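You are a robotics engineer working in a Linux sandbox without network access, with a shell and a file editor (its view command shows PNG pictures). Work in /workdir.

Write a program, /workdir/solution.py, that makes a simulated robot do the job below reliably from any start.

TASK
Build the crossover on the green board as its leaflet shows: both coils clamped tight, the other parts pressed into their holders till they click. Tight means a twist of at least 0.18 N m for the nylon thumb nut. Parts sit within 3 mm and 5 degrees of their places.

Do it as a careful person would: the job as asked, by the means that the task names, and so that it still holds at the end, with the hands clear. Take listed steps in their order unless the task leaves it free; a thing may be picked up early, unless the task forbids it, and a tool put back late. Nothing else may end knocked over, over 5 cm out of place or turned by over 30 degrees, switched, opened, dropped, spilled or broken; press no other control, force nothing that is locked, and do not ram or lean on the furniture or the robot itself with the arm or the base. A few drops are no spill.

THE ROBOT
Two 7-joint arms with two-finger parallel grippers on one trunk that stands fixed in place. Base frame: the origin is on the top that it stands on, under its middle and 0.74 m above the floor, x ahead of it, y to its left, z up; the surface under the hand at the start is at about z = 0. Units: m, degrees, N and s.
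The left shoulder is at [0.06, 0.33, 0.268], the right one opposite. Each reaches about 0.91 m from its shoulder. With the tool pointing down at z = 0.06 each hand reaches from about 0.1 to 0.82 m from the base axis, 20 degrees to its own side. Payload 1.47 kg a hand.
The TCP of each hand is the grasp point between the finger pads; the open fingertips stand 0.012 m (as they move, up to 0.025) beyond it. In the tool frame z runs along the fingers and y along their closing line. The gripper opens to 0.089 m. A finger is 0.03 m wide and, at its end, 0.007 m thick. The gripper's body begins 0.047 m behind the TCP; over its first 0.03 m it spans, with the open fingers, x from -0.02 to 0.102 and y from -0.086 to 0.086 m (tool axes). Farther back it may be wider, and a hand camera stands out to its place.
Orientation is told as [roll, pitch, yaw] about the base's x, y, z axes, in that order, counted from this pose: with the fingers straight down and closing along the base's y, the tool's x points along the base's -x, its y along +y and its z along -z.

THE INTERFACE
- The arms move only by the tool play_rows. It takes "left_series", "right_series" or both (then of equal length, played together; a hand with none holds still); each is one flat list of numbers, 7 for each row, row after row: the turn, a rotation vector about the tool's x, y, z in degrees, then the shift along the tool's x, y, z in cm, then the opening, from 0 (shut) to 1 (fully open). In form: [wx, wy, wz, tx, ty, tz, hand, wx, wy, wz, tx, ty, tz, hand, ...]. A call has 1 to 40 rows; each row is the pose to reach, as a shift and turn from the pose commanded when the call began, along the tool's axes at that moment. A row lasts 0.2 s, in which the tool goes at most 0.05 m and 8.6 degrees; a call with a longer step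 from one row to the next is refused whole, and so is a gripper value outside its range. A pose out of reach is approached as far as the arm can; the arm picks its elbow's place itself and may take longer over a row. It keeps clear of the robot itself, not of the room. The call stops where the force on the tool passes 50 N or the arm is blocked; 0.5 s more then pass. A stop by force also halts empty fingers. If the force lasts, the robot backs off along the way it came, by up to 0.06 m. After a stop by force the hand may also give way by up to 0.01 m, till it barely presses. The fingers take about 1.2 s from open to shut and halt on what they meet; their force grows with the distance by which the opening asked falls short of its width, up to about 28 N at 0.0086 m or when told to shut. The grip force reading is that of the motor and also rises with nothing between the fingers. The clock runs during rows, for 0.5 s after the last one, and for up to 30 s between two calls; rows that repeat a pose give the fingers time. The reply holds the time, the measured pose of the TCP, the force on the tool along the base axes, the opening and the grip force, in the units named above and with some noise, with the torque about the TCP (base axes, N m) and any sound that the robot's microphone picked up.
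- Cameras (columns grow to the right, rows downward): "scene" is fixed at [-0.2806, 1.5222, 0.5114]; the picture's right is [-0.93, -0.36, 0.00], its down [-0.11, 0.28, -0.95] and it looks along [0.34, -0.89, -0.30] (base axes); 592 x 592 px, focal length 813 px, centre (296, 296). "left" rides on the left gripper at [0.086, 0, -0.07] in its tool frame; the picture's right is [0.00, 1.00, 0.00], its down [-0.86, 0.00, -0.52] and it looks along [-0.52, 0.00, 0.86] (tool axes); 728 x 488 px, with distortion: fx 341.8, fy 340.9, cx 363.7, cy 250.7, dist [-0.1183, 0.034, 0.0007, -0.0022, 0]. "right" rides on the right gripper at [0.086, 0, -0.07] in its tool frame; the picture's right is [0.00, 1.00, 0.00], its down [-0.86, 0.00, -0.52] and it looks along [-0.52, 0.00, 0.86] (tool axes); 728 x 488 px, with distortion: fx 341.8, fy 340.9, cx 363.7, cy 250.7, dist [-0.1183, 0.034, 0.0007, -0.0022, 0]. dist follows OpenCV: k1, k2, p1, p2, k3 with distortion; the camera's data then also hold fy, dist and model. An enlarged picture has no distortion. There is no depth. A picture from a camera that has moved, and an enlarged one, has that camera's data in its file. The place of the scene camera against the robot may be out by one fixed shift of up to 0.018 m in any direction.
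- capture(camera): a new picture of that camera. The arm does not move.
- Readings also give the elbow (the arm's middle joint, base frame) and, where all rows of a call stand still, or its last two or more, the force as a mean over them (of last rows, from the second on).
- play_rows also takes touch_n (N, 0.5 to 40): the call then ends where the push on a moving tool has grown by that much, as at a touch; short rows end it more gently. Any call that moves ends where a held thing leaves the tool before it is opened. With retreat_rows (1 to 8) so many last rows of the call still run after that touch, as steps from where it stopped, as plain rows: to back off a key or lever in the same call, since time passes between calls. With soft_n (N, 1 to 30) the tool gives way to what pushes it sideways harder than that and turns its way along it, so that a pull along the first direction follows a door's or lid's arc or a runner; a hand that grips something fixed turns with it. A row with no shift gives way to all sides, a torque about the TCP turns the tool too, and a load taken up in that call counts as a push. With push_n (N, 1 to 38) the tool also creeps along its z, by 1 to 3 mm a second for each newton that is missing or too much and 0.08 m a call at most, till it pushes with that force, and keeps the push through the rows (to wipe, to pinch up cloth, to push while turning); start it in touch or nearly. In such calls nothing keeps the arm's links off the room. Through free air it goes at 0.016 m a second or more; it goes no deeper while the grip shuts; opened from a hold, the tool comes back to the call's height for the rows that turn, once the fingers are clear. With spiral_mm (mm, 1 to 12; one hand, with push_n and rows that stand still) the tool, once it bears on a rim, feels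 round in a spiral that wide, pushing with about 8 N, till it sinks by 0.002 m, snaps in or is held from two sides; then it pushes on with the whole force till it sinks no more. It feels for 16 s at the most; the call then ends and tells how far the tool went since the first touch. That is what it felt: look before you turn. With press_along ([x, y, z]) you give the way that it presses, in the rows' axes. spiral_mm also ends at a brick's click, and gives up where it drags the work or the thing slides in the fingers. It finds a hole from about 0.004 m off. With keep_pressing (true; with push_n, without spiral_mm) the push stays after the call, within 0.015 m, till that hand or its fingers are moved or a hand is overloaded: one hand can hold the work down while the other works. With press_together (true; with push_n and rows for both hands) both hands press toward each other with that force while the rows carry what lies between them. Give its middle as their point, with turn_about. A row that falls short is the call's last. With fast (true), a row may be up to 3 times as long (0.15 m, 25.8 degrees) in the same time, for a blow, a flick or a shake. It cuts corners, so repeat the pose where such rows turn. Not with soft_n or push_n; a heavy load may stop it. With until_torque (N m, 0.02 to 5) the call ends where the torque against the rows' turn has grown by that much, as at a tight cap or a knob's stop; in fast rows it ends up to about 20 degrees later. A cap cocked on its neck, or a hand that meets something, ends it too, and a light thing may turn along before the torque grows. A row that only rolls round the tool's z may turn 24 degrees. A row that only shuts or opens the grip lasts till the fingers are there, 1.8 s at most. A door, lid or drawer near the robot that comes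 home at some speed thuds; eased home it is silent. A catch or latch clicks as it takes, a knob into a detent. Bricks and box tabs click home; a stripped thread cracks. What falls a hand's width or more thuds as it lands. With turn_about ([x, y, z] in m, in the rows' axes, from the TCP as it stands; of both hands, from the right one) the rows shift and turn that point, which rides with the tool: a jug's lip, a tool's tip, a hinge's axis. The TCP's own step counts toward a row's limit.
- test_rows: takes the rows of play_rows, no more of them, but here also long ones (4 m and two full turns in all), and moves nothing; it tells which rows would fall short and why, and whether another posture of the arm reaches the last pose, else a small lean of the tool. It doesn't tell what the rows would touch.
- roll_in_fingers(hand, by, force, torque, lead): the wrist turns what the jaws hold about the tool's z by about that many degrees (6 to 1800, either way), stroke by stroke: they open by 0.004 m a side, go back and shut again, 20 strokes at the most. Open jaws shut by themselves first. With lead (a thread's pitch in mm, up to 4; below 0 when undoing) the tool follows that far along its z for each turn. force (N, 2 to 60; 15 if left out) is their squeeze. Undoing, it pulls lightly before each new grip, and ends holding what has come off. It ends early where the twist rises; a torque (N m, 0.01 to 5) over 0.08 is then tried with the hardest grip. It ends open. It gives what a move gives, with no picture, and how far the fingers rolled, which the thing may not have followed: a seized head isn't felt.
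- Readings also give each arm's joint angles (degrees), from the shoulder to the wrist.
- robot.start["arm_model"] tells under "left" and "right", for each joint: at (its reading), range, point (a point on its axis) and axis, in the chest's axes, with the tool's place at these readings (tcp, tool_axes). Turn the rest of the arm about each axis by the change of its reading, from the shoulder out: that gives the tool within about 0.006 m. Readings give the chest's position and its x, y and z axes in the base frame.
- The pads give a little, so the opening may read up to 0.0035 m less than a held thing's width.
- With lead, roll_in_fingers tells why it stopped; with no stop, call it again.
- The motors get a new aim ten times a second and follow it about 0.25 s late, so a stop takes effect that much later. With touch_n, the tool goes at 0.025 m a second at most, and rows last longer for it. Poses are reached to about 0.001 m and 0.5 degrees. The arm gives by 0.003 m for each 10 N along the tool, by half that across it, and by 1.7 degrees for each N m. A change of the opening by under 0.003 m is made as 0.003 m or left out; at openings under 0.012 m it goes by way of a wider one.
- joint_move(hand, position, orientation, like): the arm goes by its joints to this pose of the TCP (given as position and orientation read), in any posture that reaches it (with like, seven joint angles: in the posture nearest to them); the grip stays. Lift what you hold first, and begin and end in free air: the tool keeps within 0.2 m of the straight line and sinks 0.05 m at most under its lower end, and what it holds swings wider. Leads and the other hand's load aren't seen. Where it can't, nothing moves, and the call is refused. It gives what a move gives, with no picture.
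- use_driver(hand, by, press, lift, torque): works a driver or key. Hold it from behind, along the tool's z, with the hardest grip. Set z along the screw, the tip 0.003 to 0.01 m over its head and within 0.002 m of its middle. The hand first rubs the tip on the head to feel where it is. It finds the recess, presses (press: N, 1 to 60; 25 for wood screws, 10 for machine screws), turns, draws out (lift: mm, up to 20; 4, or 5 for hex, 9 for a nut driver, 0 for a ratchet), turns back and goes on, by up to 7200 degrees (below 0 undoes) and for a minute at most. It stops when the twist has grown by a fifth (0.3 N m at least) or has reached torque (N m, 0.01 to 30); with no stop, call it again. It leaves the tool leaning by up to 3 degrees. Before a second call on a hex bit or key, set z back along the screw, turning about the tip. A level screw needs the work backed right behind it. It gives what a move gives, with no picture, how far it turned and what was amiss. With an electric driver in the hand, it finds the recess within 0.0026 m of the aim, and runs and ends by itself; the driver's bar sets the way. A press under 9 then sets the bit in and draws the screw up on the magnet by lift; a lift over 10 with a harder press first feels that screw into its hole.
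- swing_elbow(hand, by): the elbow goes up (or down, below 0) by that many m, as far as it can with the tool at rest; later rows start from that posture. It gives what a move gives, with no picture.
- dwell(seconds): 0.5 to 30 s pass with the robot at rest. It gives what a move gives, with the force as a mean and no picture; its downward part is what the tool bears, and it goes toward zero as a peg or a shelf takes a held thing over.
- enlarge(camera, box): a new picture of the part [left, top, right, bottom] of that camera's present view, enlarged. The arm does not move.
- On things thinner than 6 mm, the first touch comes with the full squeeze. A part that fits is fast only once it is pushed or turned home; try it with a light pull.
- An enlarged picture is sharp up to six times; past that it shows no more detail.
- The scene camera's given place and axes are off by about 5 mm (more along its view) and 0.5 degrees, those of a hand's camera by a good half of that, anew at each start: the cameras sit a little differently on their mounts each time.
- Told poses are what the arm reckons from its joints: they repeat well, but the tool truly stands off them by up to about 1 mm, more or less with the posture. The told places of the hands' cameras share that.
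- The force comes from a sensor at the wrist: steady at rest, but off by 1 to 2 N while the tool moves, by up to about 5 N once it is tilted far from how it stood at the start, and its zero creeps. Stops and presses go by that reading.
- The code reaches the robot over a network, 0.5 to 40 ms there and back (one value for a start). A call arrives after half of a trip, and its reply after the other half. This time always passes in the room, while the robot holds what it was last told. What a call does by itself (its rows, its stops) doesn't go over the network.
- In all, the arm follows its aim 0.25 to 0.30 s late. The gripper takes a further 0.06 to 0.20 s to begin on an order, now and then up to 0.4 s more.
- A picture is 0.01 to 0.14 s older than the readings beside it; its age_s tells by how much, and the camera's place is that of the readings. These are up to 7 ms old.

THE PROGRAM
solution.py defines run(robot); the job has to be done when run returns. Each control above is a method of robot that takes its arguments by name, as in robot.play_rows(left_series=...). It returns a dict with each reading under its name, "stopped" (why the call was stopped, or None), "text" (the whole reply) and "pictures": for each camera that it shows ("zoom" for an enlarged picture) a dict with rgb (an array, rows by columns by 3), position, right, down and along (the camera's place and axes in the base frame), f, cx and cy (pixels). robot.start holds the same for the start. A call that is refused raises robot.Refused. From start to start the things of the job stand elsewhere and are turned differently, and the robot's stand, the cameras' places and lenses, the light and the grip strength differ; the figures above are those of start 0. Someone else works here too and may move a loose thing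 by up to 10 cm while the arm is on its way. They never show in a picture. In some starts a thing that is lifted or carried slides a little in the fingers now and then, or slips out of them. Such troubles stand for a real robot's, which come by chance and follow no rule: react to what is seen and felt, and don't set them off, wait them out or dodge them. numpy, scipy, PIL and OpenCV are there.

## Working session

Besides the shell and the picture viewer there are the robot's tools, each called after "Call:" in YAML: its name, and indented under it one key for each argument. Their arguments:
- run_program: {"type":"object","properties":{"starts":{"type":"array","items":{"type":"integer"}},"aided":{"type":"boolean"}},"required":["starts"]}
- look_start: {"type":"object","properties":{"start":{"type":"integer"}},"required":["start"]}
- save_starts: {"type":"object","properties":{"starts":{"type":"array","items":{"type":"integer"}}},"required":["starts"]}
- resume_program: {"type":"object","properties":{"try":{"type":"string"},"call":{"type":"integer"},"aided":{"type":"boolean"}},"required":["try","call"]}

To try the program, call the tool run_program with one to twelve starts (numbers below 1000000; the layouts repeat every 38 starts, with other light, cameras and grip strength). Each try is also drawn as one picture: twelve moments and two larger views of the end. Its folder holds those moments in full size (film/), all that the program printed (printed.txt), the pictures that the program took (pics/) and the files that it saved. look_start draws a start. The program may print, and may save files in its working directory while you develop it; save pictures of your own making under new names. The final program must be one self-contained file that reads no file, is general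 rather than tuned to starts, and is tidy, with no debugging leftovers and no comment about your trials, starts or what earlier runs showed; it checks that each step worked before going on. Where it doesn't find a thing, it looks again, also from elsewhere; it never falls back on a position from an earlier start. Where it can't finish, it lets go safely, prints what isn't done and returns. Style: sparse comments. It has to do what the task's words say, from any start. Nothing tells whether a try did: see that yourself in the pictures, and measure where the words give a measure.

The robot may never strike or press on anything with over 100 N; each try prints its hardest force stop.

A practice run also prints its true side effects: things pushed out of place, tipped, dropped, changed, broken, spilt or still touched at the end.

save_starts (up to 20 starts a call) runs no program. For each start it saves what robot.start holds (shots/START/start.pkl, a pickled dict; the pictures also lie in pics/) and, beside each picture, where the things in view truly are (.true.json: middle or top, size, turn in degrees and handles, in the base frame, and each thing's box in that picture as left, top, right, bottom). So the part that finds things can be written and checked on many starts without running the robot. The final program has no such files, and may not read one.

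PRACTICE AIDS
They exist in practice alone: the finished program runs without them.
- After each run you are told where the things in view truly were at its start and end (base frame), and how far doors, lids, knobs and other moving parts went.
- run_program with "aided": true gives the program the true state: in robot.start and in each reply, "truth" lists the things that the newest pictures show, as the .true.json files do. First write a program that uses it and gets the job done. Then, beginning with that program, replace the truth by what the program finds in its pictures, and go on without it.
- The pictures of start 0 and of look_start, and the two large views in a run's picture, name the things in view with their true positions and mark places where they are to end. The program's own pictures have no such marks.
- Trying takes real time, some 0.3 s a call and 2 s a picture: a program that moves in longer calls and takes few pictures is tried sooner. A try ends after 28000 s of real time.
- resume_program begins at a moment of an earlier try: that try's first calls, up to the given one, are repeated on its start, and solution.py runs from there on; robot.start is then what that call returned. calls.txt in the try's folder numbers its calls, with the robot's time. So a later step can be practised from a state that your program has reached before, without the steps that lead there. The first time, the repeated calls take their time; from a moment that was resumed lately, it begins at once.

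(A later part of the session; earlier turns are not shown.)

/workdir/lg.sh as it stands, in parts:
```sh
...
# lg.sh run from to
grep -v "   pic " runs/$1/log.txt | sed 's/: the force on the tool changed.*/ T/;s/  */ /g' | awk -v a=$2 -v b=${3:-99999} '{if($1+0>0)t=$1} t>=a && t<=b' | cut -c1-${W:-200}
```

Call:
run_program:
  starts: [0,2,3,4,5,6,7,8,9,10,11,12]
  aided: true

```text
start 0: the program ran to its end; ended at 1049 s after 501 calls; force stops 0; side effects: none; picture: runs/021_start0/film.png
truly, at the start (base frame, m): large coil middle [0.378, 0.571, 0.014], turned -75.0 degrees; small coil middle [0.304, 0.025, 0.01], turned 157.0 degrees; nylon thumb nut middle [0.383, 0.209, 0.008], turned -150.0 degrees; nylon thumb nut middle [0.093, 0.57, 0.008], turned 161.0 degrees; ceramic resistor middle [0.194, 0.613, 0.007], turned -113.0 degrees; ceramic resistor middle [0.242, -0.095, 0.006], turned -6.0 degrees; terminal plug middle [0.447, -0.103, 0.007], turned 143.0 degrees; terminal plug middle [0.321, 0.453, 0.007], turned -58.0 degrees; film capacitor middle [-0.039, 0.103, 0.011], turned 139.0 degrees; film capacitor middle [0.4, 0.119, 0.008], turned 94.0 degrees; round capacitor middle [0.027, 0.163, 0.015], turned 19.0 degrees; round capacitor middle [0.246, 0.421, 0.011], turned 140.0 degrees; crossover leaflet middle [0.536, 0.193, 0.133], turned -88.0 degrees; crossover board middle [0.25, 0.22, 0.035], turned -90.0 degrees; diaphragm middle [0.105, 0.98, 0.009], turned 90.0 degrees; felt pad middle [0.335, -0.19, 0.01], turned 90.0 degrees
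truly, at the end (base frame, m): 
C2: the part does not click home
C2: the part does not click home
C2: not seen
Stopped: lost. Not done: black capacitor at C2

start 2: the program ran to its end; ended at 1056 s after 498 calls; force stops 0; side effects: none; picture: runs/021_start2/film.png
truly, at the start (base frame, m): large coil middle [0.174, 0.248, 0.014], turned -115.0 degrees; small coil middle [0.348, -0.448, 0.01], turned -163.0 degrees; nylon thumb nut middle [0.27, -0.362, 0.008], turned -73.0 degrees; nylon thumb nut middle [0.283, 0.063, 0.008], turned 100.0 degrees; ceramic resistor middle [0.456, 0.058, 0.007], turned -177.0 degrees; ceramic resistor middle [0.434, -0.226, 0.006], turned 89.0 degrees; terminal plug middle [0.181, -0.338, 0.007], turned 46.0 degrees; terminal plug middle [0.43, -0.047, 0.007], turned -56.0 degrees; film capacitor middle [0.466, -0.355, 0.011], turned 54.0 degrees; round capacitor middle [0.19, -0.441, 0.015], turned 77.0 degrees; round capacitor middle [0.468, 0.132, 0.011], turned -111.0 degrees; crossover board middle [0.3, -0.13, 0.035], turned -90.0 degrees; crossover leaflet middle [0.621, -0.194, 0.133], turned -88.0 degrees
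truly, at the end (base frame, m): large coil middle [0.336, -0.05, 0.035], turned -91.0 degrees; small coil middle [0.343, -0.218, 0.031], turned -129.0 degrees; nylon thumb nut middle [0.342, -0.218, 0.049], turned -112.0 degrees; nylon thumb nut middle [0.335, -0.05, 0.057], turned 73.0 degrees; ceramic resistor middle [0.292, -0.138, 0.031], turned 90.0 degrees; ceramic resistor middle [0.248, -0.138, 0.03], turned 90.0 degrees; terminal plug middle [0.244, -0.218, 0.032], turned 90.0 degrees; terminal plug middle [0.236, -0.042, 0.032], turned 90.0 degrees; film capacitor middle [0.274, -0.052, 0.037], turned 90.0 degrees; film capacitor middle [0.288, -0.216, 0.034], turned 90.0 degrees; round capacitor middle [0.346, -0.118, 0.044], turned -29.0 degrees; round capacitor middle [0.346, -0.166, 0.039], turned 66.0 degrees; window brace middle [0.239, -0.585, 0.047], turned -90.0 degrees; window brace middle [0.291, -0.585, 0.047], turned -90.0 degrees; brace rack middle [0.265, -0.585, 0.014], turned -90.0 degrees; driver cover middle [0.29, 0.625, 0.022], turned -90.0 degrees
C1: the hand met something on its way down
C2: the part does not click home
C2: the part does not click home

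start 3: the program ran to its end; ended at 1164 s after 589 calls; force stops 0; side effects: none; picture: runs/021_start3/film.png
truly, at the start (base frame, m): large coil middle [0.361, 0.154, 0.014], turned 71.0 degrees; small coil middle [0.371, -0.432, 0.01], turned 152.0 degrees; nylon thumb nut middle [0.05, -0.418, 0.008], turned -163.0 degrees; nylon thumb nut middle [0.237, -0.022, 0.008], turned 112.0 degrees; ceramic resistor middle [0.474, 0.124, 0.007], turned 57.0 degrees; ceramic resistor middle [0.156, -0.229, 0.006], turned -166.0 degrees; terminal plug middle [0.414, -0.242, 0.007], turned 92.0 degrees; terminal plug middle [0.353, -0.026, 0.007], turned -8.0 degrees; film capacitor middle [0.202, -0.432, 0.011], turned -44.0 degrees; film capacitor middle [0.345, 0.029, 0.008], turned -46.0 degrees; round capacitor middle [0.297, -0.506, 0.015], turned -6.0 degrees; round capacitor middle [0.435, 0.022, 0.011], turned 122.0 degrees; crossover leaflet middle [0.598, -0.262, 0.133], turned -96.0 degrees; crossover board middle [0.3, -0.23, 0.035], turned -90.0 degrees; felt pad middle [0.385, -0.64, 0.01], turned 90.0 degrees
truly, at the end (base frame, m): large coil middle [0.335, -0.15, 0.035], turned 10.0 degrees; small coil middle [0.342, -0.318, 0.031], turned -170.0 degrees; nylon thumb nut middle [0.342, -0.318, 0.049], turned -142.0 degrees; nylon thumb nut middle [0.335, -0.15, 0.057], turned 49.0 degrees; ceramic resistor middle [0.292, -0.238, 0.031], turned 90.0 degrees; ceramic resistor middle [0.248, -0.238, 0.03], turned 90.0 degrees; terminal plug middle [0.244, -0.318, 0.032], turned 90.0 degrees; terminal plug middle [0.237, -0.142, 0.032], turned 90.0 degrees; film capacitor middle [0.274, -0.152, 0.037], turned 90.0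 degrees; film capacitor middle [0.288, -0.316, 0.034], turned 90.0 degrees; round capacitor middle [0.346, -0.218, 0.044], turned 123.0 degrees; round capacitor middle [0.346, -0.266, 0.039], turned 73.0 degrees; window brace middle [0.239, -0.685, 0.047], turned -90.0 degrees; window brace middle [0.291, -0.685, 0.047], turned -90.0 degrees; driver cover middle [0.29, 0.525, 0.022], turned -90.0 degrees; horn driver middle [0.24, 0.72, 0.062], turned -90.0 degrees
R1: the fingers did not close on the white resistor
C1: the part does not click home
C1: the part does not click home
C2: the part does not click home
C2: the part does not click home

start 4: the program ran to its end; ended at 1096 s after 565 calls; force stops 0; side effects: none; picture: runs/021_start4/film.png
truly, at the start (base frame, m): large coil middle [0.264, 0.195, 0.014], turned 175.0 degrees; small coil middle [0.427, -0.251, 0.01], turned -167.0 degrees; nylon thumb nut middle [0.306, -0.263, 0.008], turned -23.0 degrees; nylon thumb nut middle [0.419, -0.013, 0.008], turned -167.0 degrees; ceramic resistor middle [0.149, 0.182, 0.007], turned -41.0 degrees; ceramic resistor middle [0.245, -0.349, 0.006], turned -81.0 degrees; terminal plug middle [0.365, -0.273, 0.007], turned -115.0 degrees; terminal plug middle [0.251, 0.282, 0.007], turned 34.0 degrees; film capacitor middle [0.135, -0.21, 0.011], turned 85.0 degrees; film capacitor middle [0.116, -0.017, 0.008], turned 19.0 degrees; round capacitor middle [0.175, -0.098, 0.015], turned -30.0 degrees; round capacitor middle [0.404, 0.219, 0.011], turned -31.0 degrees; crossover leaflet middle [0.583, 0.065, 0.133], turned -99.0 degrees; crossover board middle [0.3, -0.03, 0.035], turned -90.0 degrees; felt pad middle [0.385, -0.44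, 0.01], turned 90.0 degrees; window brace middle [0.291, -0.485, 0.047], turned -90.0 degrees
truly, at the end (base frame, m): 
C1: the part does not click home
C1: the part does not click home
C2: the part does not click home
C2: the part does not click home
C2: not seen
Stopped: lost. Not done: black capacitor at C2

start 5: the program ran to its end; ended at 1163 s after 586 calls; force stops 0; side effects: none; picture: runs/021_start5/film.png
truly, at the start (base frame, m): large coil middle [0.5, 0.151, 0.014], turned -100.0 degrees; small coil middle [0.427, -0.329, 0.01], turned -84.0 degrees; nylon thumb nut middle [0.405, -0.459, 0.008], turned -34.0 degrees; nylon thumb nut middle [0.21, 0.21, 0.008], turned -162.0 degrees; ceramic resistor middle [0.314, 0.305, 0.007], turned -67.0 degrees; ceramic resistor middle [0.206, -0.4, 0.006], turned 114.0 degrees; terminal plug middle [0.422, -0.106, 0.007], turned 82.0 degrees; terminal plug middle [0.369, 0.044, 0.007], turned -114.0 degrees; film capacitor middle [0.347, -0.373, 0.011], turned 131.0 degrees; film capacitor middle [0.082, -0.108, 0.008], turned -92.0 degrees; round capacitor middle [0.424, -0.185, 0.015], turned -15.0 degrees; round capacitor middle [0.19, 0.078, 0.011], turned 74.0 degrees; crossover board middle [0.3, -0.13, 0.035], turned -90.0 degrees; crossover leaflet middle [0.587, -0.261, 0.133], turned -88.0 degrees
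truly, at the end (base frame, m): large coil middle [0.335, -0.05, 0.035], turned -150.0 degrees; small coil middle [0.342, -0.218, 0.031], turned -74.0 degrees; nylon thumb nut middle [0.335, -0.05, 0.057], turned 82.0 degrees; nylon thumb nut middle [0.342, -0.218, 0.049], turned 165.0 degrees; ceramic resistor middle [0.292, -0.138, 0.031], turned 90.0 degrees; ceramic resistor middle [0.248, -0.138, 0.03], turned 90.0 degrees; terminal plug middle [0.237, -0.042, 0.032], turned 90.0 degrees; terminal plug middle [0.244, -0.218, 0.032], turned 90.0 degrees; film capacitor middle [0.274, -0.052, 0.037], turned 90.0 degrees; film capacitor middle [0.288, -0.216, 0.034], turned 90.0 degrees; round capacitor middle [0.346, -0.118, 0.044], turned 101.0 degrees; round capacitor middle [0.346, -0.166, 0.039], turned 119.0 degrees; window brace middle [0.239, -0.585, 0.047], turned -90.0 degrees; window brace middle [0.291, -0.585, 0.047], turned -90.0 degrees; brace rack middle [0.265, -0.585, 0.014], turned -90.0 degrees; felt pad middle [0.385, -0.54, 0.01], turned 90.0 degrees
L2: the thumb nut has slid in the fingers
OUT: the plug slipped out of the left hand
C1: the part does not click home
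C1: the part does not click home
C2: the part does not click home
C2: the part does not click home

start 6: the program ran to its end; ended at 1075 s after 528 calls; force stops 0; side effects: none; picture: runs/021_start6/film.png
truly, at the start (base frame, m): large coil middle [0.43, 0.245, 0.014], turned -61.0 degrees; small coil middle [0.212, -0.316, 0.01], turned 28.0 degrees; nylon thumb nut middle [0.186, -0.23, 0.008], turned 142.0 degrees; nylon thumb nut middle [0.29, 0.323, 0.008], turned -44.0 degrees; ceramic resistor middle [0.258, 0.203, 0.007], turned -80.0 degrees; ceramic resistor middle [0.431, -0.078, 0.006], turned -54.0 degrees; terminal plug middle [0.436, -0.184, 0.007], turned -50.0 degrees; terminal plug middle [0.09, 0.036, 0.007], turned 18.0 degrees; film capacitor middle [0.086, -0.036, 0.011], turned -24.0 degrees; film capacitor middle [0.143, -0.129, 0.008], turned -91.0 degrees; round capacitor middle [0.426, 0.036, 0.015], turned 96.0 degrees; crossover board middle [0.3, -0.03, 0.035], turned -90.0 degrees; crossover leaflet middle [0.615, -0.119, 0.133], turned -94.0 degrees; felt pad middle [0.385, -0.44, 0.01], turned 90.0 degrees
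truly, at the end (base frame, m): large coil middle [0.336, 0.05, 0.035], turned -130.0 degrees; small coil middle [0.343, -0.118, 0.031], turned -170.0 degrees; nylon thumb nut middle [0.342, -0.118, 0.049], turned -9.0 degrees; nylon thumb nut middle [0.335, 0.05, 0.057], turned -68.0 degrees; ceramic resistor middle [0.292, -0.038, 0.031], turned 90.0 degrees; ceramic resistor middle [0.248, -0.038, 0.03], turned 90.0 degrees; terminal plug middle [0.236, 0.058, 0.032], turned 90.0 degrees; terminal plug middle [0.244, -0.118, 0.032], turned 90.0 degrees; film capacitor middle [0.274, 0.048, 0.037], turned 90.0 degrees; film capacitor middle [0.288, -0.116, 0.034], turned 90.0 degrees; round capacitor middle [0.346, -0.018, 0.044], turned -48.0 degrees; round capacitor middle [0.346, -0.067, 0.039], turned 133.0 degrees; window brace middle [0.239, -0.485, 0.047], turned -90.0 degrees; window brace middle [0.291, -0.485, 0.047], turned -90.0 degrees; brace rack middle [0.265, -0.485, 0.014], turned -90.0 degrees; felt pad middle [0.38, -0.535, 0.01], turned 90.0 degrees
L1: the fingers did not close on the large coil
C2: the part does not click home
C2: the part does not click home

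start 7: the program ran to its end; ended at 1019 s after 488 calls; force stops 0; side effects: none; picture: runs/021_start7/film.png
truly, at the start (base frame, m): large coil middle [0.101, 0.065, 0.014], turned 145.0 degrees; small coil middle [0.213, -0.451, 0.01], turned 87.0 degrees; nylon thumb nut middle [0.331, -0.395, 0.008], turned -131.0 degrees; nylon thumb nut middle [0.349, 0.145, 0.008], turned -54.0 degrees; ceramic resistor middle [0.382, 0.066, 0.007], turned 131.0 degrees; ceramic resistor middle [0.456, -0.338, 0.006], turned 124.0 degrees; terminal plug middle [0.262, -0.386, 0.007], turned -95.0 degrees; terminal plug middle [0.293, 0.191, 0.007], turned -127.0 degrees; film capacitor middle [0.421, -0.199, 0.011], turned 75.0 degrees; film capacitor middle [0.323, 0.027, 0.008], turned -102.0 degrees; round capacitor middle [0.363, -0.463, 0.015], turned -86.0 degrees; round capacitor middle [0.265, 0.082, 0.011], turned 119.0 degrees; crossover board middle [0.3, -0.18, 0.035], turned -90.0 degrees; crossover leaflet middle [0.605, -0.122, 0.133], turned -89.0 degrees; felt pad middle [0.385, -0.59, 0.01], turned 90.0 degrees
truly, at the end (base frame, m): 
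L2: the fingers did not close on the thumb nut
C1: the part does not click home
C1: the part does not click home
C2: the part does not click home
C2: the part does not click home
C2: not seen
Stopped: lost. Not done: black capacitor at C2

start 8: the program ran to its end; ended at 1025 s after 491 calls; force stops 1, the hardest at 50 N; side effects: none; picture: runs/021_start8/film.png
truly, at the start (base frame, m): large coil middle [0.309, 0.072, 0.014], turned -83.0 degrees; small coil middle [0.198, -0.308, 0.01], turned -71.0 degrees; nylon thumb nut middle [0.163, -0.224, 0.008], turned 41.0 degrees; nylon thumb nut middle [0.185, 0.217, 0.008], turned 1.0 degrees; ceramic resistor middle [0.472, 0.17, 0.007], turned 66.0 degrees; ceramic resistor middle [0.396, -0.396, 0.006], turned -175.0 degrees; terminal plug middle [0.433, -0.147, 0.007], turned -110.0 degrees; terminal plug middle [0.421, -0.058, 0.007], turned 153.0 degrees; film capacitor middle [0.279, -0.441, 0.011], turned -39.0 degrees; film capacitor middle [0.129, -0.11, 0.008], turned -118.0 degrees; round capacitor middle [0.434, -0.239, 0.015], turned -42.0 degrees; round capacitor middle [0.196, 0.069, 0.011], turned 123.0 degrees; crossover leaflet middle [0.597, -0.179, 0.133], turned -89.0 degrees; crossover board middle [0.3, -0.13, 0.035], turned -90.0 degrees; felt pad middle [0.385, -0.54, 0.01], turned 90.0 degrees
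truly, at the end (base frame, m): large coil middle [0.336, -0.05, 0.035], turned -110.0 degrees; small coil middle [0.343, -0.218, 0.031], turned 6.0 degrees; nylon thumb nut middle [0.336, -0.05, 0.057], turned 10.0 degrees; nylon thumb nut middle [0.343, -0.218, 0.049], turned -98.0 degrees; ceramic resistor middle [0.293, -0.138, 0.031], turned 90.0 degrees; ceramic resistor middle [0.249, -0.138, 0.03], turned 90.0 degrees; terminal plug middle [0.237, -0.042, 0.032], turned 90.0 degrees; terminal plug middle [0.245, -0.218, 0.032], turned 90.0 degrees; film capacitor middle [0.275, -0.052, 0.037], turned 90.0 degrees; film capacitor middle [0.289, -0.216, 0.034], turned 90.0 degrees; round capacitor middle [0.347, -0.118, 0.044], turned -65.0 degrees; round capacitor middle [0.347, -0.166, 0.039], turned -81.0 degrees; window brace middle [0.239, -0.585, 0.047], turned -90.0 degrees; window brace middle [0.291, -0.585, 0.047], turned -90.0 degrees; brace rack middle [0.265, -0.585, 0.014], turned -90.0 degrees; felt pad middle [0.385, -0.54, 0.01], turned 90.0 degrees
L2: the coil does not go over its stud
R2: the part does not click home
C2: the part does not click home
C2: the part does not click home
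C2: the black capacitor slipped out of the right hand

start 9: the program ran to its end; ended at 1104 s after 569 calls; force stops 0; side effects: none; picture: runs/021_start9/film.png
truly, at the start (base frame, m): large coil middle [0.394, 0.599, 0.014], turned 107.0 degrees; small coil middle [0.301, 0.186, 0.01], turned -3.0 degrees; nylon thumb nut middle [0.016, 0.203, 0.008], turned -38.0 degrees; nylon thumb nut middle [0.549, 0.584, 0.008], turned -20.0 degrees; ceramic resistor middle [0.278, 0.678, 0.007], turned -177.0 degrees; ceramic resistor middle [0.235, 0.174, 0.006], turned -57.0 degrees; terminal plug middle [0.275, 0.563, 0.007], turned -58.0 degrees; film capacitor middle [0.443, 0.301, 0.011], turned 38.0 degrees; film capacitor middle [0.379, 0.809, 0.008], turned 106.0 degrees; round capacitor middle [0.433, 0.117, 0.015], turned -170.0 degrees; round capacitor middle [0.429, 0.471, 0.011], turned 124.0 degrees; felt pad middle [0.385, -0.04, 0.01], turned 90.0 degrees; felt pad middle [0.465, -0.095, 0.01], turned 90.0 degrees; window brace middle [0.291, -0.085, 0.047], turned -90.0 degrees; crossover board middle [0.3, 0.37, 0.035], turned -90.0 degrees; felt pad middle [0.38, -0.135, 0.01], turned 90.0 degrees
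truly, at the end (base frame, m): large coil middle [0.335, 0.45, 0.035], turned 70.0 degrees; small coil middle [0.342, 0.283, 0.031], turned 30.0 degrees; nylon thumb nut middle [0.342, 0.282, 0.049], turned 5.0 degrees; nylon thumb nut middle [0.335, 0.45, 0.057], turned -85.0 degrees; ceramic resistor middle [0.292, 0.362, 0.031], turned 90.0 degrees; ceramic resistor middle [0.248, 0.362, 0.03], turned 89.0 degrees; terminal plug middle [0.244, 0.282, 0.032], turned 90.0 degrees; terminal plug middle [0.236, 0.458, 0.032], turned 90.0 degrees; film capacitor middle [0.274, 0.448, 0.037], turned 90.0 degrees; film capacitor middle [0.288, 0.284, 0.034], turned 90.0 degrees; round capacitor middle [0.346, 0.382, 0.044], turned 52.0 degrees; round capacitor middle [0.346, 0.334, 0.039], turned -133.0 degrees; cone driver middle [0.235, -0.595, 0.023], turned 90.0 degrees; brass thumb screw middle [0.398, -0.6, 0.024], turned 90.0 degrees; small speaker cabinet middle [0.28, -0.36, 0.05], turned -90.0 degrees; dome tweeter middle [0.32, -0.64, 0.014], turned 90.0 degrees
L2: the thumb nut has slid in the fingers
C1: the hand met something on its way down
C2: the part does not click home
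C2: the part does not click home

start 10: the program ran to its end; ended at 1027 s after 502 calls; force stops 0; side effects: none; picture: runs/021_start10/film.png
truly, at the start (base frame, m): large coil middle [0.116, 0.182, 0.014], turned -160.0 degrees; small coil middle [0.399, -0.242, 0.01], turned 175.0 degrees; nylon thumb nut middle [0.221, -0.284, 0.008], turned -55.0 degrees; nylon thumb nut middle [0.099, 0.103, 0.008], turned 109.0 degrees; ceramic resistor middle [0.287, 0.238, 0.007], turned 45.0 degrees; ceramic resistor middle [0.413, -0.335, 0.006], turned -102.0 degrees; terminal plug middle [0.234, -0.397, 0.007], turned -171.0 degrees; terminal plug middle [0.503, 0.258, 0.007], turned -75.0 degrees; film capacitor middle [0.302, -0.289, 0.011], turned 44.0 degrees; film capacitor middle [0.485, 0.157, 0.008], turned 120.0 degrees; round capacitor middle [0.223, -0.229, 0.015], turned 83.0 degrees; round capacitor middle [0.196, 0.198, 0.011], turned -3.0 degrees; crossover leaflet middle [0.588, -0.116, 0.133], turned -87.0 degrees; crossover board middle [0.3, -0.03, 0.035], turned -90.0 degrees; felt pad middle [0.385, -0.44, 0.01], turned 90.0 degrees; window brace middle [0.291, -0.485, 0.047], turned -90.0 degrees
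truly, at the end (base frame, m): large coil middle [0.336, 0.05, 0.035], turned 70.0 degrees; small coil middle [0.342, -0.119, 0.031], turned -150.0 degrees; nylon thumb nut middle [0.342, -0.118, 0.049], turned -21.0 degrees; nylon thumb nut middle [0.335, 0.05, 0.057], turned 122.0 degrees; ceramic resistor middle [0.292, -0.038, 0.031], turned 90.0 degrees; ceramic resistor middle [0.248, -0.038, 0.03], turned 90.0 degrees; terminal plug middle [0.244, -0.118, 0.032], turned 90.0 degrees; terminal plug middle [0.236, 0.058, 0.032], turned 90.0 degrees; film capacitor middle [0.274, 0.048, 0.037], turned 90.0 degrees; film capacitor middle [0.288, -0.116, 0.034], turned 90.0 degrees; round capacitor middle [0.346, -0.018, 0.044], turned -30.0 degrees; round capacitor middle [0.346, -0.066, 0.039], turned -26.0 degrees; window brace middle [0.239, -0.487, 0.047], turned -90.0 degrees; window brace middle [0.291, -0.485, 0.047], turned -90.0 degrees; brace rack middle [0.265, -0.485, 0.014], turned -90.0 degrees; felt pad middle [0.38, -0.535, 0.01], turned 90.0 degrees
C2: the part does not click home
C2: the part does not click home
C2: the black capacitor slipped out of the left hand

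start 11: the program ran to its end; ended at 678 s after 260 calls; force stops 0; side effects: none; picture: runs/021_start11/film.png
truly, at the start (base frame, m): large coil middle [0.11, 0.136, 0.014], turned 64.0 degrees; nylon thumb nut middle [0.343, -0.23, 0.008], turned 14.0 degrees; nylon thumb nut middle [0.355, -0.124, 0.008], turned 87.0 degrees; ceramic resistor middle [0.246, 0.355, 0.007], turned 105.0 degrees; ceramic resistor middle [0.016, -0.25, 0.006], turned -140.0 degrees; terminal plug middle [0.282, -0.387, 0.007], turned 48.0 degrees; terminal plug middle [0.226, 0.237, 0.007], turned 76.0 degrees; film capacitor middle [0.265, 0.143, 0.008], turned -151.0 degrees; round capacitor middle [0.046, -0.131, 0.015], turned -58.0 degrees; round capacitor middle [-0.024, 0.173, 0.011], turned 102.0 degrees; crossover leaflet middle [0.498, -0.064, 0.133], turned -93.0 degrees; felt pad middle [0.365, -0.545, 0.01], turned 90.0 degrees; felt pad middle [0.285, -0.49, 0.01], turned 90.0 degrees; felt pad middle [0.28, -0.585, 0.01], turned 90.0 degrees; window brace middle [0.191, -0.535, 0.047], turned -90.0 degrees; brace rack middle [0.165, -0.535, 0.014], turned -90.0 degrees
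truly, at the end (base frame, m): large coil middle [0.235, 0.0, 0.035], turned 90.0 degrees; small coil middle [0.242, -0.168, 0.031], turned 71.0 degrees; nylon thumb nut middle [0.242, -0.168, 0.049], turned 10.0 degrees; nylon thumb nut middle [0.235, 0.0, 0.057], turned 73.0 degrees; ceramic resistor middle [0.192, -0.088, 0.031], turned 90.0 degrees; ceramic resistor middle [0.016, -0.25, 0.006], turned -140.0 degrees; terminal plug middle [0.282, -0.387, 0.007], turned 48.0 degrees; terminal plug middle [0.226, 0.237, 0.007], turned 76.0 degrees; film capacitor middle [0.061, -0.449, 0.011], turned 86.0 degrees; film capacitor middle [0.265, 0.143, 0.008], turned -151.0 degrees; round capacitor middle [0.046, -0.131, 0.015], turned -58.0 degrees; round capacitor middle [-0.024, 0.173, 0.011], turned 102.0 degrees; window brace middle [0.191, -0.535, 0.047], turned -90.0 degrees; window brace middle [0.139, -0.535, 0.047], turned -90.0 degrees; felt pad middle [0.28, -0.585, 0.01], turned 90.0 degrees; felt pad middle [0.285, -0.49, 0.01], turned 90.0 degrees
L1: the fingers did not close on the large coil
R2: no clear route for the left arm
R2: no clear route for the left arm
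R2: the right hand fell short: None
R2: no clear route for the left arm
R2: no way to take hold of the green resistor
R2: no way to take hold of the green resistor
R2: no way to take hold of the green resistor
R2: no way to take hold of the green resistor
R2: no way to take hold of the green resistor
R2: no way to take hold of the green resistor
R2: no way to take hold of the green resistor
R2: no way to take hold of the green resistor
R2: no way to take hold of the green resistor
R2: no way to take hold of the green resistor
R2: no way to take hold of the green resistor
R2: no way to take hold of the green resistor
R2: no way to take hold of the green resistor
R2: no way to take hold of the green resistor
R2: no way to take hold of the green resistor
R2: no way to take hold of the green resistor
R2: no way to take hold of the green resistor
R2: no way to take hold of the green resistor
R2: no way to take hold of the green resistor
R2: no way to take hold of the green resistor
Stopped: the green resistor could not be brought to R2. Not done: green resistor at R2, plug at IN, plug at OUT, red capacitor at C3, yellow capacitor at C4, blue capacitor at C1, black capacitor at C2

start 12: the program ran to its end; ended at 1202 s after 636 calls; force stops 1, the hardest at 50 N; side effects: none; picture: runs/021_start12/film.png
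truly, at the start (base frame, m): large coil middle [0.055, 0.196, 0.014], turned -165.0 degrees; nylon thumb nut middle [0.341, -0.296, 0.008], turned -86.0 degrees; nylon thumb nut middle [0.343, 0.04, 0.008], turned 134.0 degrees; ceramic resistor middle [0.449, 0.222, 0.007], turned -16.0 degrees; ceramic resistor middle [0.437, -0.2, 0.006], turned 69.0 degrees; terminal plug middle [0.406, -0.453, 0.007], turned -103.0 degrees; terminal plug middle [0.219, 0.058, 0.007], turned 89.0 degrees; film capacitor middle [0.057, -0.18, 0.011], turned -89.0 degrees; film capacitor middle [0.167, -0.213, 0.008], turned 71.0 degrees; round capacitor middle [0.32, -0.376, 0.015], turned -119.0 degrees; round capacitor middle [0.286, 0.098, 0.011], turned 10.0 degrees; crossover leaflet middle [0.6, -0.01, 0.133], turned -92.0 degrees; felt pad middle [0.385, -0.54, 0.01], turned 90.0 degrees; felt pad middle [0.465, -0.595, 0.01], turned 90.0 degrees; window brace middle [0.291, -0.585, 0.047], turned -90.0 degrees; felt pad middle [0.38, -0.635, 0.01], turned 90.0 degrees
truly, at the end (base frame, m): large coil middle [0.336, -0.05, 0.035], turned -90.0 degrees; small coil middle [0.343, -0.218, 0.031], turned 128.0 degrees; nylon thumb nut middle [0.342, -0.218, 0.049], turned -100.0 degrees; nylon thumb nut middle [0.335, -0.05, 0.057], turned 90.0 degrees; ceramic resistor middle [0.292, -0.138, 0.031], turned 90.0 degrees; ceramic resistor middle [0.248, -0.138, 0.03], turned 90.0 degrees; terminal plug middle [0.244, -0.218, 0.032], turned 90.0 degrees; terminal plug middle [0.236, -0.042, 0.032], turned 90.0 degrees; film capacitor middle [0.274, -0.052, 0.037], turned 90.0 degrees; film capacitor middle [0.288, -0.216, 0.034], turned 90.0 degrees; round capacitor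 middle [0.346, -0.118, 0.044], turned -71.0 degrees; round capacitor middle [0.346, -0.167, 0.039], turned 79.0 degrees; window brace middle [0.239, -0.585, 0.047], turned -90.0 degrees; window brace middle [0.291, -0.585, 0.047], turned -90.0 degrees; brace rack middle [0.265, -0.585, 0.014], turned -90.0 degrees; driver cover middle [0.29, 0.625, 0.022], turned -90.0 degrees
R2: the part does not click home
R2: the green resistor has slid in the fingers
C1: the hand met something on its way down
C2: the hand met something on its way down
C2: the hand met something on its way down
C2: the hand met something on its way down
C2: the hand met something on its way down
C2: the hand met something on its way down
C2: the hand met something on its way down
C2: the hand met something on its way down
C2: the hand met something on its way down
C2: the part does not click home
C2: the part does not click home
```

```bash
cd /workdir; for s in 0 2 3 4 5 6 7 8 9 10 11 12; do echo == $s; grep -n "MOVED\|SLID\|left the tool\|thud\|50 N\|blocked\|nothing" runs/021_start$s/log.txt | grep -v "capacitor \[.*tilt 1[78]" | sed 's/  */ /g' | cut -c1-210; done
```

```text
== 0
197: inhand green resistor [-1.2 -0.2 2.8] tilt 0 exp 0 SLID
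== 2
213: inhand plug [0.4 0.6 4. ] tilt 0 exp 0 SLID
478: MOVED [460.3 140.6 11. ] {'name': 'round capacitor', 'centre': [0.457, 0.143, 0.011], 'size': [0.022, 0.022, 0.036], 'yaw': 2.0, 'tilt': 90, 'foot_top_z': [-0.003, 0.025]}
== 3
147: MOVED [474. 124. 7.] {'name': 'ceramic resistor', 'centre': [0.532, 0.199, 0.007], 'size': [0.06, 0.014, 0.019], 'yaw': 56.0, 'tilt': 90, 'foot_top_z': [0.0, 0.014]}
== 4
394: inhand blue capacitor [ 1.5 -0.6 14.9] tilt 92 exp 90 SLID
406: MOVED [300.7 199.7 15. ] {'name': 'round capacitor', 'centre': [0.291, 0.195, 0.015], 'size': [0.03, 0.03, 0.046], 'yaw': -150.0, 'tilt': 90, 'foot_top_z': [-0.005, 0.035]}
== 5
127: inhand thumb nut [-0.3 0.4 -3.6] tilt 0 exp 0 SLID
284: 710.2 joint l [445.5 89.6 112.4] F [ 0.6 2. -0.2] w0.0 g23 [37, 7, -5, 130, 1, 44, 142] stopped (left hand): the held thing left the tool; the commanded pose is now the measured one
== 6
60: MOVED [430. 245. 14.] {'name': 'large coil', 'centre': [0.399, 0.287, 0.014], 'size': [0.058, 0.058, 0.028], 'yaw': -58.0, 'tilt': 0, 'foot_top_z': [0.0, 0.028]}
270: inhand plug [1.7 0.1 3.7] tilt 9 exp 0 SLID
318: inhand red capacitor [ 2.6 -0.1 1.4] tilt 1 exp 0 SLID
475: inhand black capacitor [-3.5 -0.5 -8.1] tilt 164 exp 0 SLID
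485: MOVED [320.4 219.2 18. ] {'name': 'round capacitor', 'centre': [0.323, 0.214, 0.018], 'size': [0.022, 0.022, 0.036], 'yaw': 40.0, 'tilt': 180, 'foot_top_z': [0.0, 0.036]}
== 7
114: MOVED [349. 145. 8.] {'name': 'nylon thumb nut', 'centre': [0.333, 0.096, 0.008], 'size': [0.026, 0.026, 0.016], 'yaw': -55.0, 'tilt': 0, 'foot_top_z': [0.0, 0.016]}
320: inhand yellow capacitor [-0.3 -0.1 3.9] tilt 0 exp 0 SLID
421: inhand blue capacitor [-0.2 -0. 3.9] tilt 0 exp 0 SLID
== 8
93: inhand small coil [-0.9 0.3 6.7] tilt 0 exp 0 SLID
458: 960.9 play_ r {'push_n': 30} [ 346.4 -164.9 54.1] F [-1.5 0. 1.6] w22.1 g29 stopped in row 6 (right hand): the force on the tool passed its limit at 50 N (the readings are from after the stop); the command
461: inhand black capacitor [ 2.7 -0.8 -7.6] tilt 169 exp 0 SLID
462: 968.1 joint r [299.6 124.3 115.5] F [-0.5 0.3 0.4] w0.0 g21 [61, 16, 1, 116, 0, 48, 153] heard: thud | stopped (right hand): the held thing left the tool; the commanded pose is now the measured one
463: 968.5 play_ r [299.6 124.2 115.5] F [-0.5 0.3 0.3] w0.0 g22 stopped in row 1 (right hand): the held thing left the tool; the commanded pose is now the measured one
== 9
115: inhand thumb nut [-2.5 0.4 -8.6] tilt 0 exp 0 SLID
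220: inhand green resistor [-2.8 -0.1 2.6] tilt 1 exp 0 SLID
== 10
196: inhand green resistor [0.5 1.1 2.6] tilt 1 exp 0 SLID
332: inhand yellow capacitor [3.8 0.2 0.3] tilt 2 exp 0 SLID
473: 976.5 joint l [316.4 259. 108.5] F [ 0.4 -0.1 0.3] w0.0 g20 [26, -32, -10, 167, -10, 44, -119] stopped (left hand): the held thing left the tool; the commanded pose is now the measured one
== 11
63: MOVED [110. 136. 14.] {'name': 'large coil', 'centre': [0.083, 0.199, 0.014], 'size': [0.058, 0.058, 0.028], 'yaw': 65.0, 'tilt': 0, 'foot_top_z': [0.0, 0.028]}
== 12
198: inhand green resistor [ 1.9 -0.7 -1.9] tilt 6 exp 0 SLID
432: MOVED [286. 98. 11.] {'name': 'round capacitor', 'centre': [0.229, -0.54, 0.372], 'size': [0.022, 0.022, 0.036], 'yaw': -2.0, 'tilt': 90, 'foot_top_z': [0.36, 0.384]}
438: MOVED [ 229. -540. 372.] {'name': 'round capacitor', 'centre': [0.23, -0.54, 0.445], 'size': [0.022, 0.022, 0.036], 'yaw': 79.0, 'tilt': 90, 'foot_top_z': [0.433, 0.457]}
444: MOVED [ 230. -540. 445.] {'name': 'round capacitor', 'centre': [0.233, -0.54, 0.518], 'size': [0.022, 0.022, 0.036], 'yaw': 161.0, 'tilt': 90, 'foot_top_z': [0.505, 0.53]}
449: MOVED [ 233. -540. 518.] {'name': 'round capacitor', 'centre': [0.235, -0.539, 0.591], 'size': [0.022, 0.022, 0.036], 'yaw': -119.0, 'tilt': 90, 'foot_top_z': [0.579, 0.603]}
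454: MOVED [ 235. -539. 591.] {'name': 'round capacitor', 'centre': [0.224, -0.532, 0.634], 'size': [0.022, 0.022, 0.036], 'yaw': 164.0, 'tilt': 87, 'foot_top_z': [0.621, 0.647]}
457: 955.9 play_ r [ 206. -526.5 706. ] F [ 0. -0.2 -0.7] w50.8 g0 heard: thud, thud
460: MOVED [ 224. -532. 634.] {'name': 'round capacitor', 'centre': [0.212, -0.679, 0.012], 'size': [0.022, 0.022, 0.036], 'yaw': 120.0, 'tilt': 86, 'foot_top_z': [-0.001, 0.025]}
465: MOVED [ 212. -679. 12.] {'name': 'round capacitor', 'centre': [0.199, -0.676, 0.011], 'size': [0.022, 0.022, 0.036], 'yaw': -9.0, 'tilt': 90, 'foot_top_z': [-0.004, 0.026]}
572:1100.3 play_ r {'push_n': 30} [ 347.2 -164.1 54.7] F [-0.9 -0.4 0.3] w21.6 g28 stopped in row 3 (right hand): the force on the tool passed its limit at 50 N (the readings are from after the stop); the comma
```

```bash
cd /workdir && c(){ sed -n "$2p" runs/021_start$1/log.txt | grep -v "  pic " | sed 's/: the force on the tool changed.*/ T/;s/  */ /g' | cut -c1-${3:-190}; echo; }; c 12 418,434; c 12 190,216; c 8 90,106; c 8 192,210
```

```text
 904.3 joint r [ 448.4 -113.1 241.4] F [ 0.1 -0.6 -0.6] w43.2 g0 [29, -5, 1, 121, 0, 64, -44] 
 906.5 joint r [284.7 109.3 112.4] F [-0.8 -0.8 -0.8] w43.2 g0 [61, 13, 2, 121, -1, 46, -36] 
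 908.2 play_ r [283.8 109.9 112.1] F [-0.6 -0.5 -1. ] w36.0 g0 
 909.0 play_ r [283.9 109.9 112.1] F [-0.5 -0.6 -0.9] w36.0 g0 
 912.7 play_ r {'touch_n': 5} [284.1 109.7 42.7] F [-0.2 -0.3 -0.9] w38.1 g18 stopped in row 16 (right hand) T
 913.7 play_ r [283.9 109.2 112. ] F [-0.6 -0.2 -0.4] w38.1 g18 
 916.4 joint r [ 466.7 -222.6 264.5] F [-0.3 -0.5 -0.9] w38.1 g18 [15, -9, 0, 120, -1, 71, -45] 
 918.5 joint r [ 240. -539.5 399.9] F [-0.5 -0.5 -0.7] w38.1 g17 [-49, -36, 0, 121, 0, 96, -59] 
 924.0 joint l [284.1 110.1 111.7] F [ 0.4 -0.1 0.2] w37.6 g0 [45, -19, -1, 158, -1, 42, 145] 
 924.8 play_ l [284.2 109.9 111.9] F [ 0.5 -0.1 0.2] w37.6 g0 
 MOVED [286. 98. 11.] {'name': 'round capacitor', 'centre': [0.229, -0.54, 0.372], 'size': [0.022, 0.022, 0.036], 'yaw': -2.0, 'tilt': 90, 'foot_top_z': [0.36, 0.384]}
 929.6 joint l [240. 540.4 400. ] F [ 0.3 -0.2 0.2] w37.6 g0 [-50, -36, 0, 121, 0, 96, -60] 
 932.7 joint r [ 229. -527.9 473. ] F [-0.5 -0.7 -0.6] w37.6 g17 [-45, -34, -2, 106, -1, 108, -135] 

 578.1 play_ r {'touch_n': 4} [ 247.6 -138. 60.5] F [-0.8 -0.8 0.4] w12.1 g28 stopped in row 9 (right hand) T
 579.9 play_ r {'push_n': 10} [ 247.8 -138.2 60.2] F [-4.3 -5.8 11.5] w12.1 g28 
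 581.6 play_ r {'push_n': 20} [ 248.2 -138.9 58.1] F [-5.9 -8.7 17. ] w12.1 g28 
 583.4 play_ r {'push_n': 30} [ 248.4 -138.7 55.8] F [ -7. -12.5 29. ] w12.1 g28 
 584.5 play_ r [ 247. -138.2 130. ] F [-0.6 0. -0.5] w12.1 g28 
 585.5 joint r [ 248.7 -138. 140.4] F [ 0.2 -0.5 -1.1] w12.1 g28 [45, -35, 0, 163, 0, 52, -45] 
 inhand green resistor [ 1.9 -0.7 -1.9] tilt 6 exp 0 SLID
 inhand green resistor [-1. -0.7 0. ] tilt 6 exp 0 
 588.1 joint r [379.2 98.7 117. ] F [ 0. -0.3 -0.9] w12.1 g28 [52, 20, 1, 111, 0, 50, -6] 
 589.1 play_ r [378.5 98.7 62.9] F [-0.6 -0.4 -0.6] w12.1 g28 
 591.9 play_ r {'touch_n': 3} [378.5 98.7 35.2] F [-0.2 -0.8 -0.1] w12.1 g28 stopped in row 12 (right hand) T
 593.0 play_ r [378.5 98.7 35.1] F [-0.1 -0.6 -0.7] w26.0 g0 
 594.2 play_ r [379.3 97. 116.9] F [-0.2 0. -0.8] w26.0 g0 
 595.1 joint r [379.2 101.1 119.6] F [-0.5 -0.1 -0.8] w26.0 g0 [51, 20, 2, 110, -1, 50, -6] 
 595.9 play_ r [379.2 100.8 119.5] F [-0.4 -0.2 -0.7] w26.0 g0 
 596.7 play_ r [378.6 99.9 119.2] F [-0.3 -0.3 -0.6] w26.0 g0 
 600.6 play_ r {'touch_n': 5} [378.5 100. 34.2] F [-0.1 -0.4 -0.5] w26.0 g0 
 602.0 play_ r [378.5 100. 34.2] F [-0.1 -0.5 -0.3] w12.1 g28 
 603.1 play_ r [378.6 99.9 119.9] F [-0.5 -0.4 -0.8] w12.1 g28 
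 605.1 joint r [ 247.8 -139.2 140.2] F [-0.2 -0.5 -0.8] w12.1 g28 [46, -35, 0, 163, 0, 52, -44] 

 131.6 joint r [ 342.2 -218.6 134.8] F [ 0.3 0. -1.5] w43.2 g26 [22, -25, 0, 158, -1, 47, -108] 
 inhand small coil [-0.9 0.3 6.7] tilt 0 exp 0 SLID
 132.4 play_ r [ 341.7 -217.5 97.8] F [-0.2 -0.3 -1.3] w43.2 g26 
 137.4 play_ r {'touch_n': 4} [ 342.1 -217.6 57.5] F [-0.3 -0.5 0. ] w43.2 g27 stopped in row 22 (right hand) T
 138.4 play_ r [ 342.1 -217.6 57.5] F [-0.1 -0.3 -0.1] w50.9 g0 
 139.6 play_ r [ 341.1 -217.9 140.9] F [-0.1 -0.1 -0.1] w50.9 g0 
 142.9 joint r [ 309.3 -151.7 148.7] F [-0.2 -0.1 0.1] w50.9 g0 [84, -32, -23, 164, 116, -30, -112] 
 144.4 joint r [ 163.2 -224.5 113. ] F [ 0. -0.3 -0.2] w50.9 g0 [100, -33, -37, 162, 154, -48, -115] 
 145.5 play_ r [ 163.2 -224.5 112.9] F [-0.1 -0.4 -0.2] w39.6 g0 
 146.5 play_ r [ 163.2 -224.5 112.9] F [ 0. -0.4 -0.1] w39.6 g0 
 150.7 play_ r {'touch_n': 5} [ 162.9 -224.4 27.7] F [-0.1 -0.3 0. ] w39.6 g0 
 152.0 play_ r [ 163. -224.4 27.8] F [-0.1 -0.3 0.3] w25.7 g28 
 153.2 play_ r [ 162.9 -224.6 112.8] F [-0.3 0. -0.2] w25.7 g28 

 582.7 play_ r [ 396.2 -402.5 109.6] F [-0.1 0.1 0. ] w60.0 g0 
 586.9 play_ r {'touch_n': 5} [ 396.4 -402.4 25.2] F [-0.3 0.3 0.4] w60.0 g0 
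 588.8 play_ r [ 396.4 -402.4 25.5] F [-0.5 0.4 0.5] w46.1 g27 
 590.1 play_ r [ 396.6 -403.1 110.3] F [-0.2 0.2 -0.2] w46.1 g27 
 592.3 joint r [ 351.8 -165.9 157.1] F [0. 0.2 0.1] w46.1 g27 [1, 4, 3, 132, 37, 83, 45] 
 593.6 joint r [293.4 -12.6 203.1] F [-0.1 0.4 0.3] w46.1 g27 [17, 21, 0, 127, 66, 104, 28] 
 594.9 play_ l [239.6 540.5 399.8] F [-0.5 -0.1 0. ] w25.9 g0 
 597.8 joint l [279.1 -0.2 273.9] F [-0.3 0.2 -0.4] w25.9 g0 [56, -16, 1, 126, 0, 70, -79] 
 inhand green resistor [ 0.6 -0. -0.2] tilt 0 exp 0 
 598.6 play_ l [279.3 0. 274.2] F [-0.4 -0.1 0. ] w25.9 g0 
 600.8 play_ l {'touch_n': 4} [279.5 -0.2 234.8] F [-0.4 0.1 0.1] w25.9 g0 
 602.1 play_ l [279.5 0.4 235.5] F [-1.4 1.1 0.2] w12.0 g28 
 603.3 play_ r [293.7 -13.7 203.1] F [-0.2 0.3 0.5] w60.0 g0 
 604.3 play_ r [336. -56. 203.4] F [-0.4 0.2 0.4] w60.0 g0 
 607.1 joint r [ 239.7 -539.9 400.4] F [-0.2 0.2 0.1] w60.0 g0 [-50, -36, 0, 121, 0, 96, -60] 
 612.4 joint l [ 248.4 -137.8 140.2] F [-0.7 0. 0.1] w12.0 g28 [69, 12, -1, 117, 0, 51, 158] 
```

```bash
cd /workdir && c(){ sed -n "$2p" runs/021_start$1/log.txt | grep -v "  pic " | sed 's/: the force on the tool changed.*/ T/;s/  */ /g' | cut -c1-${3:-190}; echo; }; c 11 180,222;  c 2 392,404; c 9 108,140
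```

```text
 575.8 joint r [ -3.1 -227.2 111.9] F [-0.2 -0.9 0.5] w60.1 g0 [123, -39, 3, 169, -1, 77, -5] 
 576.6 play_ r [ -3. -227.3 112. ] F [-0.3 -0.9 0.5] w60.1 g0 
 581.4 joint r [ 309.1 -309.9 308.1] F [-0.4 -0.8 0.3] w60.1 g0 [5, -38, 1, 135, -1, 91, -43] 
 583.2 joint r [ 239.8 -539.7 400.4] F [-0.3 -1.1 0.3] w60.1 g0 [-50, -37, 0, 121, 0, 96, -60] 
 593.9 joint r [ 60.9 -161.3 162.1] F [-0.2 -1. 0.2] w60.1 g0 [123, -48, -30, 161, -18, 84, 16] 
 595.1 joint r [ 8. -227.5 111.4] F [-0.2 -1. 0.2] w60.1 g0 [148, -48, -38, 169, -20, 82, 25] 
 596.5 play_ r [ 8. -227.4 111.4] F [-0.3 -0.9 0.3] w62.7 g0 
 597.3 play_ r [ 8. -227.4 111.4] F [-0.3 -0.8 0.2] w62.7 g0 
 600.7 play_ r {'touch_n': 5} [ 13.8 -242.7 46.7] F [-0.2 -1. 0.2] w62.7 g0 right hand out of reach, approached as far as the arm can: row 14 (row 14: the arm would meet the robot's body; sh
 601.8 play_ r [ 6.5 -223.7 128.7] F [-0.3 -1.2 0.2] w62.7 g0 
 607.1 joint r [ 308.5 -344.9 328.9] F [-0.3 -1.1 0.2] w62.7 g0 [11, -40, -10, 133, -5, 93, -34] 
 609.1 joint r [ 239.9 -540. 400. ] F [-0.2 -1.1 0.3] w62.7 g0 [-50, -36, 0, 121, 0, 96, -60] 
 616.8 joint l [300.7 199.4 299.6] F [-0.6 -0.6 -1.1] w73.9 g0 [29, -41, 0, 140, 0, 81, -106] 
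 617.9 play_ l [300.8 199.6 299.6] F [-0.5 -0.8 -1.4] w88.9 g0 
 FOUND {'name': 'ceramic resistor', 'centre': [0.016, -0.25, 0.006], 'size': [0.046, 0.012, 0.018], 'yaw': -140.0, 'tilt': 90, 'foot_top_z': [0.0, 0.012]} lost at [ 16. -250. 6.]
 620.2 joint l [300.8 199.6 299.6] F [-0.5 -0.9 -1.3] w88.9 g0 [29, -41, 0, 140, 0, 81, -106] 
 621.0 play_ l [300.8 199.6 299.6] F [-0.5 -0.9 -1.3] w88.9 g0 
 FOUND {'name': 'ceramic resistor', 'centre': [0.016, -0.25, 0.006], 'size': [0.046, 0.012, 0.018], 'yaw': -140.0, 'tilt': 90, 'foot_top_z': [0.0, 0.012]} lost at [ 16. -250. 6.]
 623.3 joint l [300.8 199.6 299.6] F [-0.4 -0.9 -1.3] w88.9 g0 [29, -41, 0, 140, 0, 81, -106] 
 624.1 play_ l [300.8 199.6 299.6] F [-0.6 -0.6 -1.3] w88.9 g0 
 FOUND {'name': 'ceramic resistor', 'centre': [0.016, -0.25, 0.006], 'size': [0.046, 0.012, 0.018], 'yaw': -140.0, 'tilt': 90, 'foot_top_z': [0.0, 0.012]} lost at [ 16. -250. 6.]
 626.3 joint l [300.8 199.6 299.6] F [-0.4 -0.7 -1.3] w88.9 g0 [29, -41, 0, 140, 0, 81, -106] 
 627.0 play_ l [300.8 199.6 299.6] F [-0.4 -0.7 -1.3] w88.9 g0 
 FOUND {'name': 'ceramic resistor', 'centre': [0.016, -0.25, 0.006], 'size': [0.046, 0.012, 0.018], 'yaw': -140.0, 'tilt': 90, 'foot_top_z': [0.0, 0.012]} lost at [ 16. -250. 6.]
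 629.2 joint l [300.8 199.6 299.6] F [-0.6 -0.6 -1.3] w88.9 g0 [29, -41, 0, 140, 0, 81, -106] 
 630.0 play_ l [300.8 199.6 299.6] F [-0.5 -0.6 -1.3] w88.9 g0 
 FOUND {'name': 'ceramic resistor', 'centre': [0.016, -0.25, 0.006], 'size': [0.046, 0.012, 0.018], 'yaw': -140.0, 'tilt': 90, 'foot_top_z': [0.0, 0.012]} lost at [ 16. -250. 6.]
 632.8 joint l [300.8 199.6 299.6] F [-0.6 -0.8 -1.3] w88.9 g0 [29, -41, 0, 140, 0, 81, -106] 
 633.5 play_ l [300.8 199.6 299.6] F [-0.5 -0.7 -1.4] w88.9 g0 
 FOUND {'name': 'ceramic resistor', 'centre': [0.016, -0.25, 0.006], 'size': [0.046, 0.012, 0.018], 'yaw': -140.0, 'tilt': 90, 'foot_top_z': [0.0, 0.012]} lost at [ 16. -250. 6.]
 636.0 joint l [300.8 199.6 299.6] F [-0.4 -0.7 -1.4] w88.9 g0 [29, -41, 0, 140, 0, 81, -106] 
 636.8 play_ l [300.8 199.6 299.6] F [-0.5 -0.8 -1.5] w88.9 g0 

 897.9 play_ l [280. 0.2 241. ] F [ 0.2 -0.1 0.6] w29.6 g28 
 899.1 play_ r [288.2 -7.9 197.8] F [0.2 0.8 0.4] w43.2 g0 
 900.1 play_ r [330.9 -50.6 198.3] F [-0.2 0.8 0.1] w43.2 g0 
 903.1 joint r [ 239.4 -540.2 400.3] F [-0.3 1.1 0.1] w43.2 g0 [-50, -37, 0, 121, 0, 96, -60] 
 904.6 joint l [ 345.8 -118.6 159.5] F [-0.1 -0.2 0. ] w29.6 g28 [55, 16, 2, 109, -1, 56, -52] 
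 inhand blue capacitor [-0.3 1. -0.5] tilt 0 exp 0 
 905.8 play_ l [ 346.5 -118.4 95.3] F [-0.3 0.2 0.4] w29.6 g28 
 908.4 play_ l {'touch_n': 4} [ 346.8 -118.4 81.2] F [ 0.3 -0.3 0.7] w29.6 g28 stopped in row 11 (left hand) T
 910.2 play_ l {'push_n': 10} [ 346.9 -118.6 79.6] F [-0.7 3.3 9.7] w29.6 g28 
 912.0 play_ l {'push_n': 20} [ 347. -119. 75.] F [-4.1 8.5 21.2] w29.6 g28 heard: snap
 913.4 play_ l [ 346.8 -118.7 74.9] F [-0.2 -0.1 0.2] w37.7 g0 

 297.4 play_ l [ 16.4 203.5 112.5] F [-0.4 0. -0.6] w26.0 g27 
 300.1 joint l [255.4 -8.3 584.8] F [-1.2 -0.9 -0.1] w26.0 g27 [87, -52, -5, 136, 101, -16, -101] 
 301.3 joint l [310.5 -17.9 544.6] F [-1.2 -0.7 0. ] w25.3 g27 [69, -47, -5, 142, 76, 1, -86] 
 303.3 joint l [363.3 7.7 429.5] F [-0.9 -0.2 -0.1] w24.8 g27 [48, -42, -2, 147, 51, 19, -71] 
 305.7 joint l [342.9 281.4 154. ] F [-0.5 0. -0.2] w24.8 g27 [10, -32, 0, 159, 0, 53, -40] 
 inhand thumb nut [-2.5 0.4 -8.6] tilt 0 exp 0 SLID
 inhand thumb nut [-0. 0.4 -0. ] tilt 0 exp 0 
 308.8 joint l [301.3 58.1 112.3] F [-0.6 0. -0.3] w24.8 g27 [47, -9, 2, 148, 0, 41, -12] 
 310.5 play_ l [301.3 57.2 56.8] F [-0.8 -0.3 -0.6] w24.8 g27 
 313.6 play_ l {'touch_n': 3} [301.7 57.1 25.3] F [-0.6 -0.2 0.3] w24.8 g27 stopped in row 13 (left hand) T
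 314.7 play_ l [301.7 57.1 25.2] F [-0.4 0. 0. ] w38.9 g0 
 315.8 play_ l [300.7 58. 111.6] F [-0.3 -0.2 -0.4] w38.9 g0 
 317.2 joint l [300.4 59.3 112.6] F [-0.3 -0.2 -0.5] w38.9 g0 [46, -10, 3, 148, 1, 41, -12] 
 317.9 play_ l [300.4 59.2 112.5] F [-0.3 0. -0.6] w38.9 g0 
 318.7 play_ l [300.1 57.4 112.6] F [-0.2 0. -0.3] w38.9 g0 
 322.8 play_ l {'touch_n': 5} [300. 57.7 27.7] F [-0.3 -0.1 -0.5] w38.9 g0 
 324.1 play_ l [299.9 57.7 27.7] F [-0.2 -0.1 -0.3] w25.3 g27 
 325.2 play_ l [300. 57.7 113. ] F [-0.4 -0.1 -0.9] w25.3 g27 
 327.2 joint l [342.4 281.9 153.8] F [-0.4 -0.5 -0.5] w25.3 g27 [10, -32, 0, 158, 0, 53, -40] 
 inhand thumb nut [0. 0.2 0.1] tilt 1 exp 0 
 328.1 play_ l [342.5 281.7 90.2] F [-0.5 0. -0.4] w25.3 g27 
 330.7 play_ l {'touch_n': 4} [342.1 281.4 74.6] F [-0.8 -0.2 0.2] w25.3 g26 stopped in row 10 (left hand) T
 393.5 roll_ l {'by': 1800} [341.1 281.5 72.3] F [-0.4 0. -0.4] w38.4 g0 fingers rolled: 1060.0 | strokes: 7
 456.1 roll_ l {'by': 1800} [341.8 282.4 69.1] F [-0.2 0.1 -0.5] w38.0 g0 fingers rolled: 900.0 | strokes: 6
 489.7 roll_ l {'by': 1800} [342.1 282. 68.2] F [-0.4 0. -0.8] w38.4 g0 fingers rolled: 207.0 | strokes: 4 | stopped: the twist at the wrist rose to the torque asked for
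 490.8 play_ l [341.5 282. 153.6] F [-0.4 0. -0.6] w38.4 g0 
```

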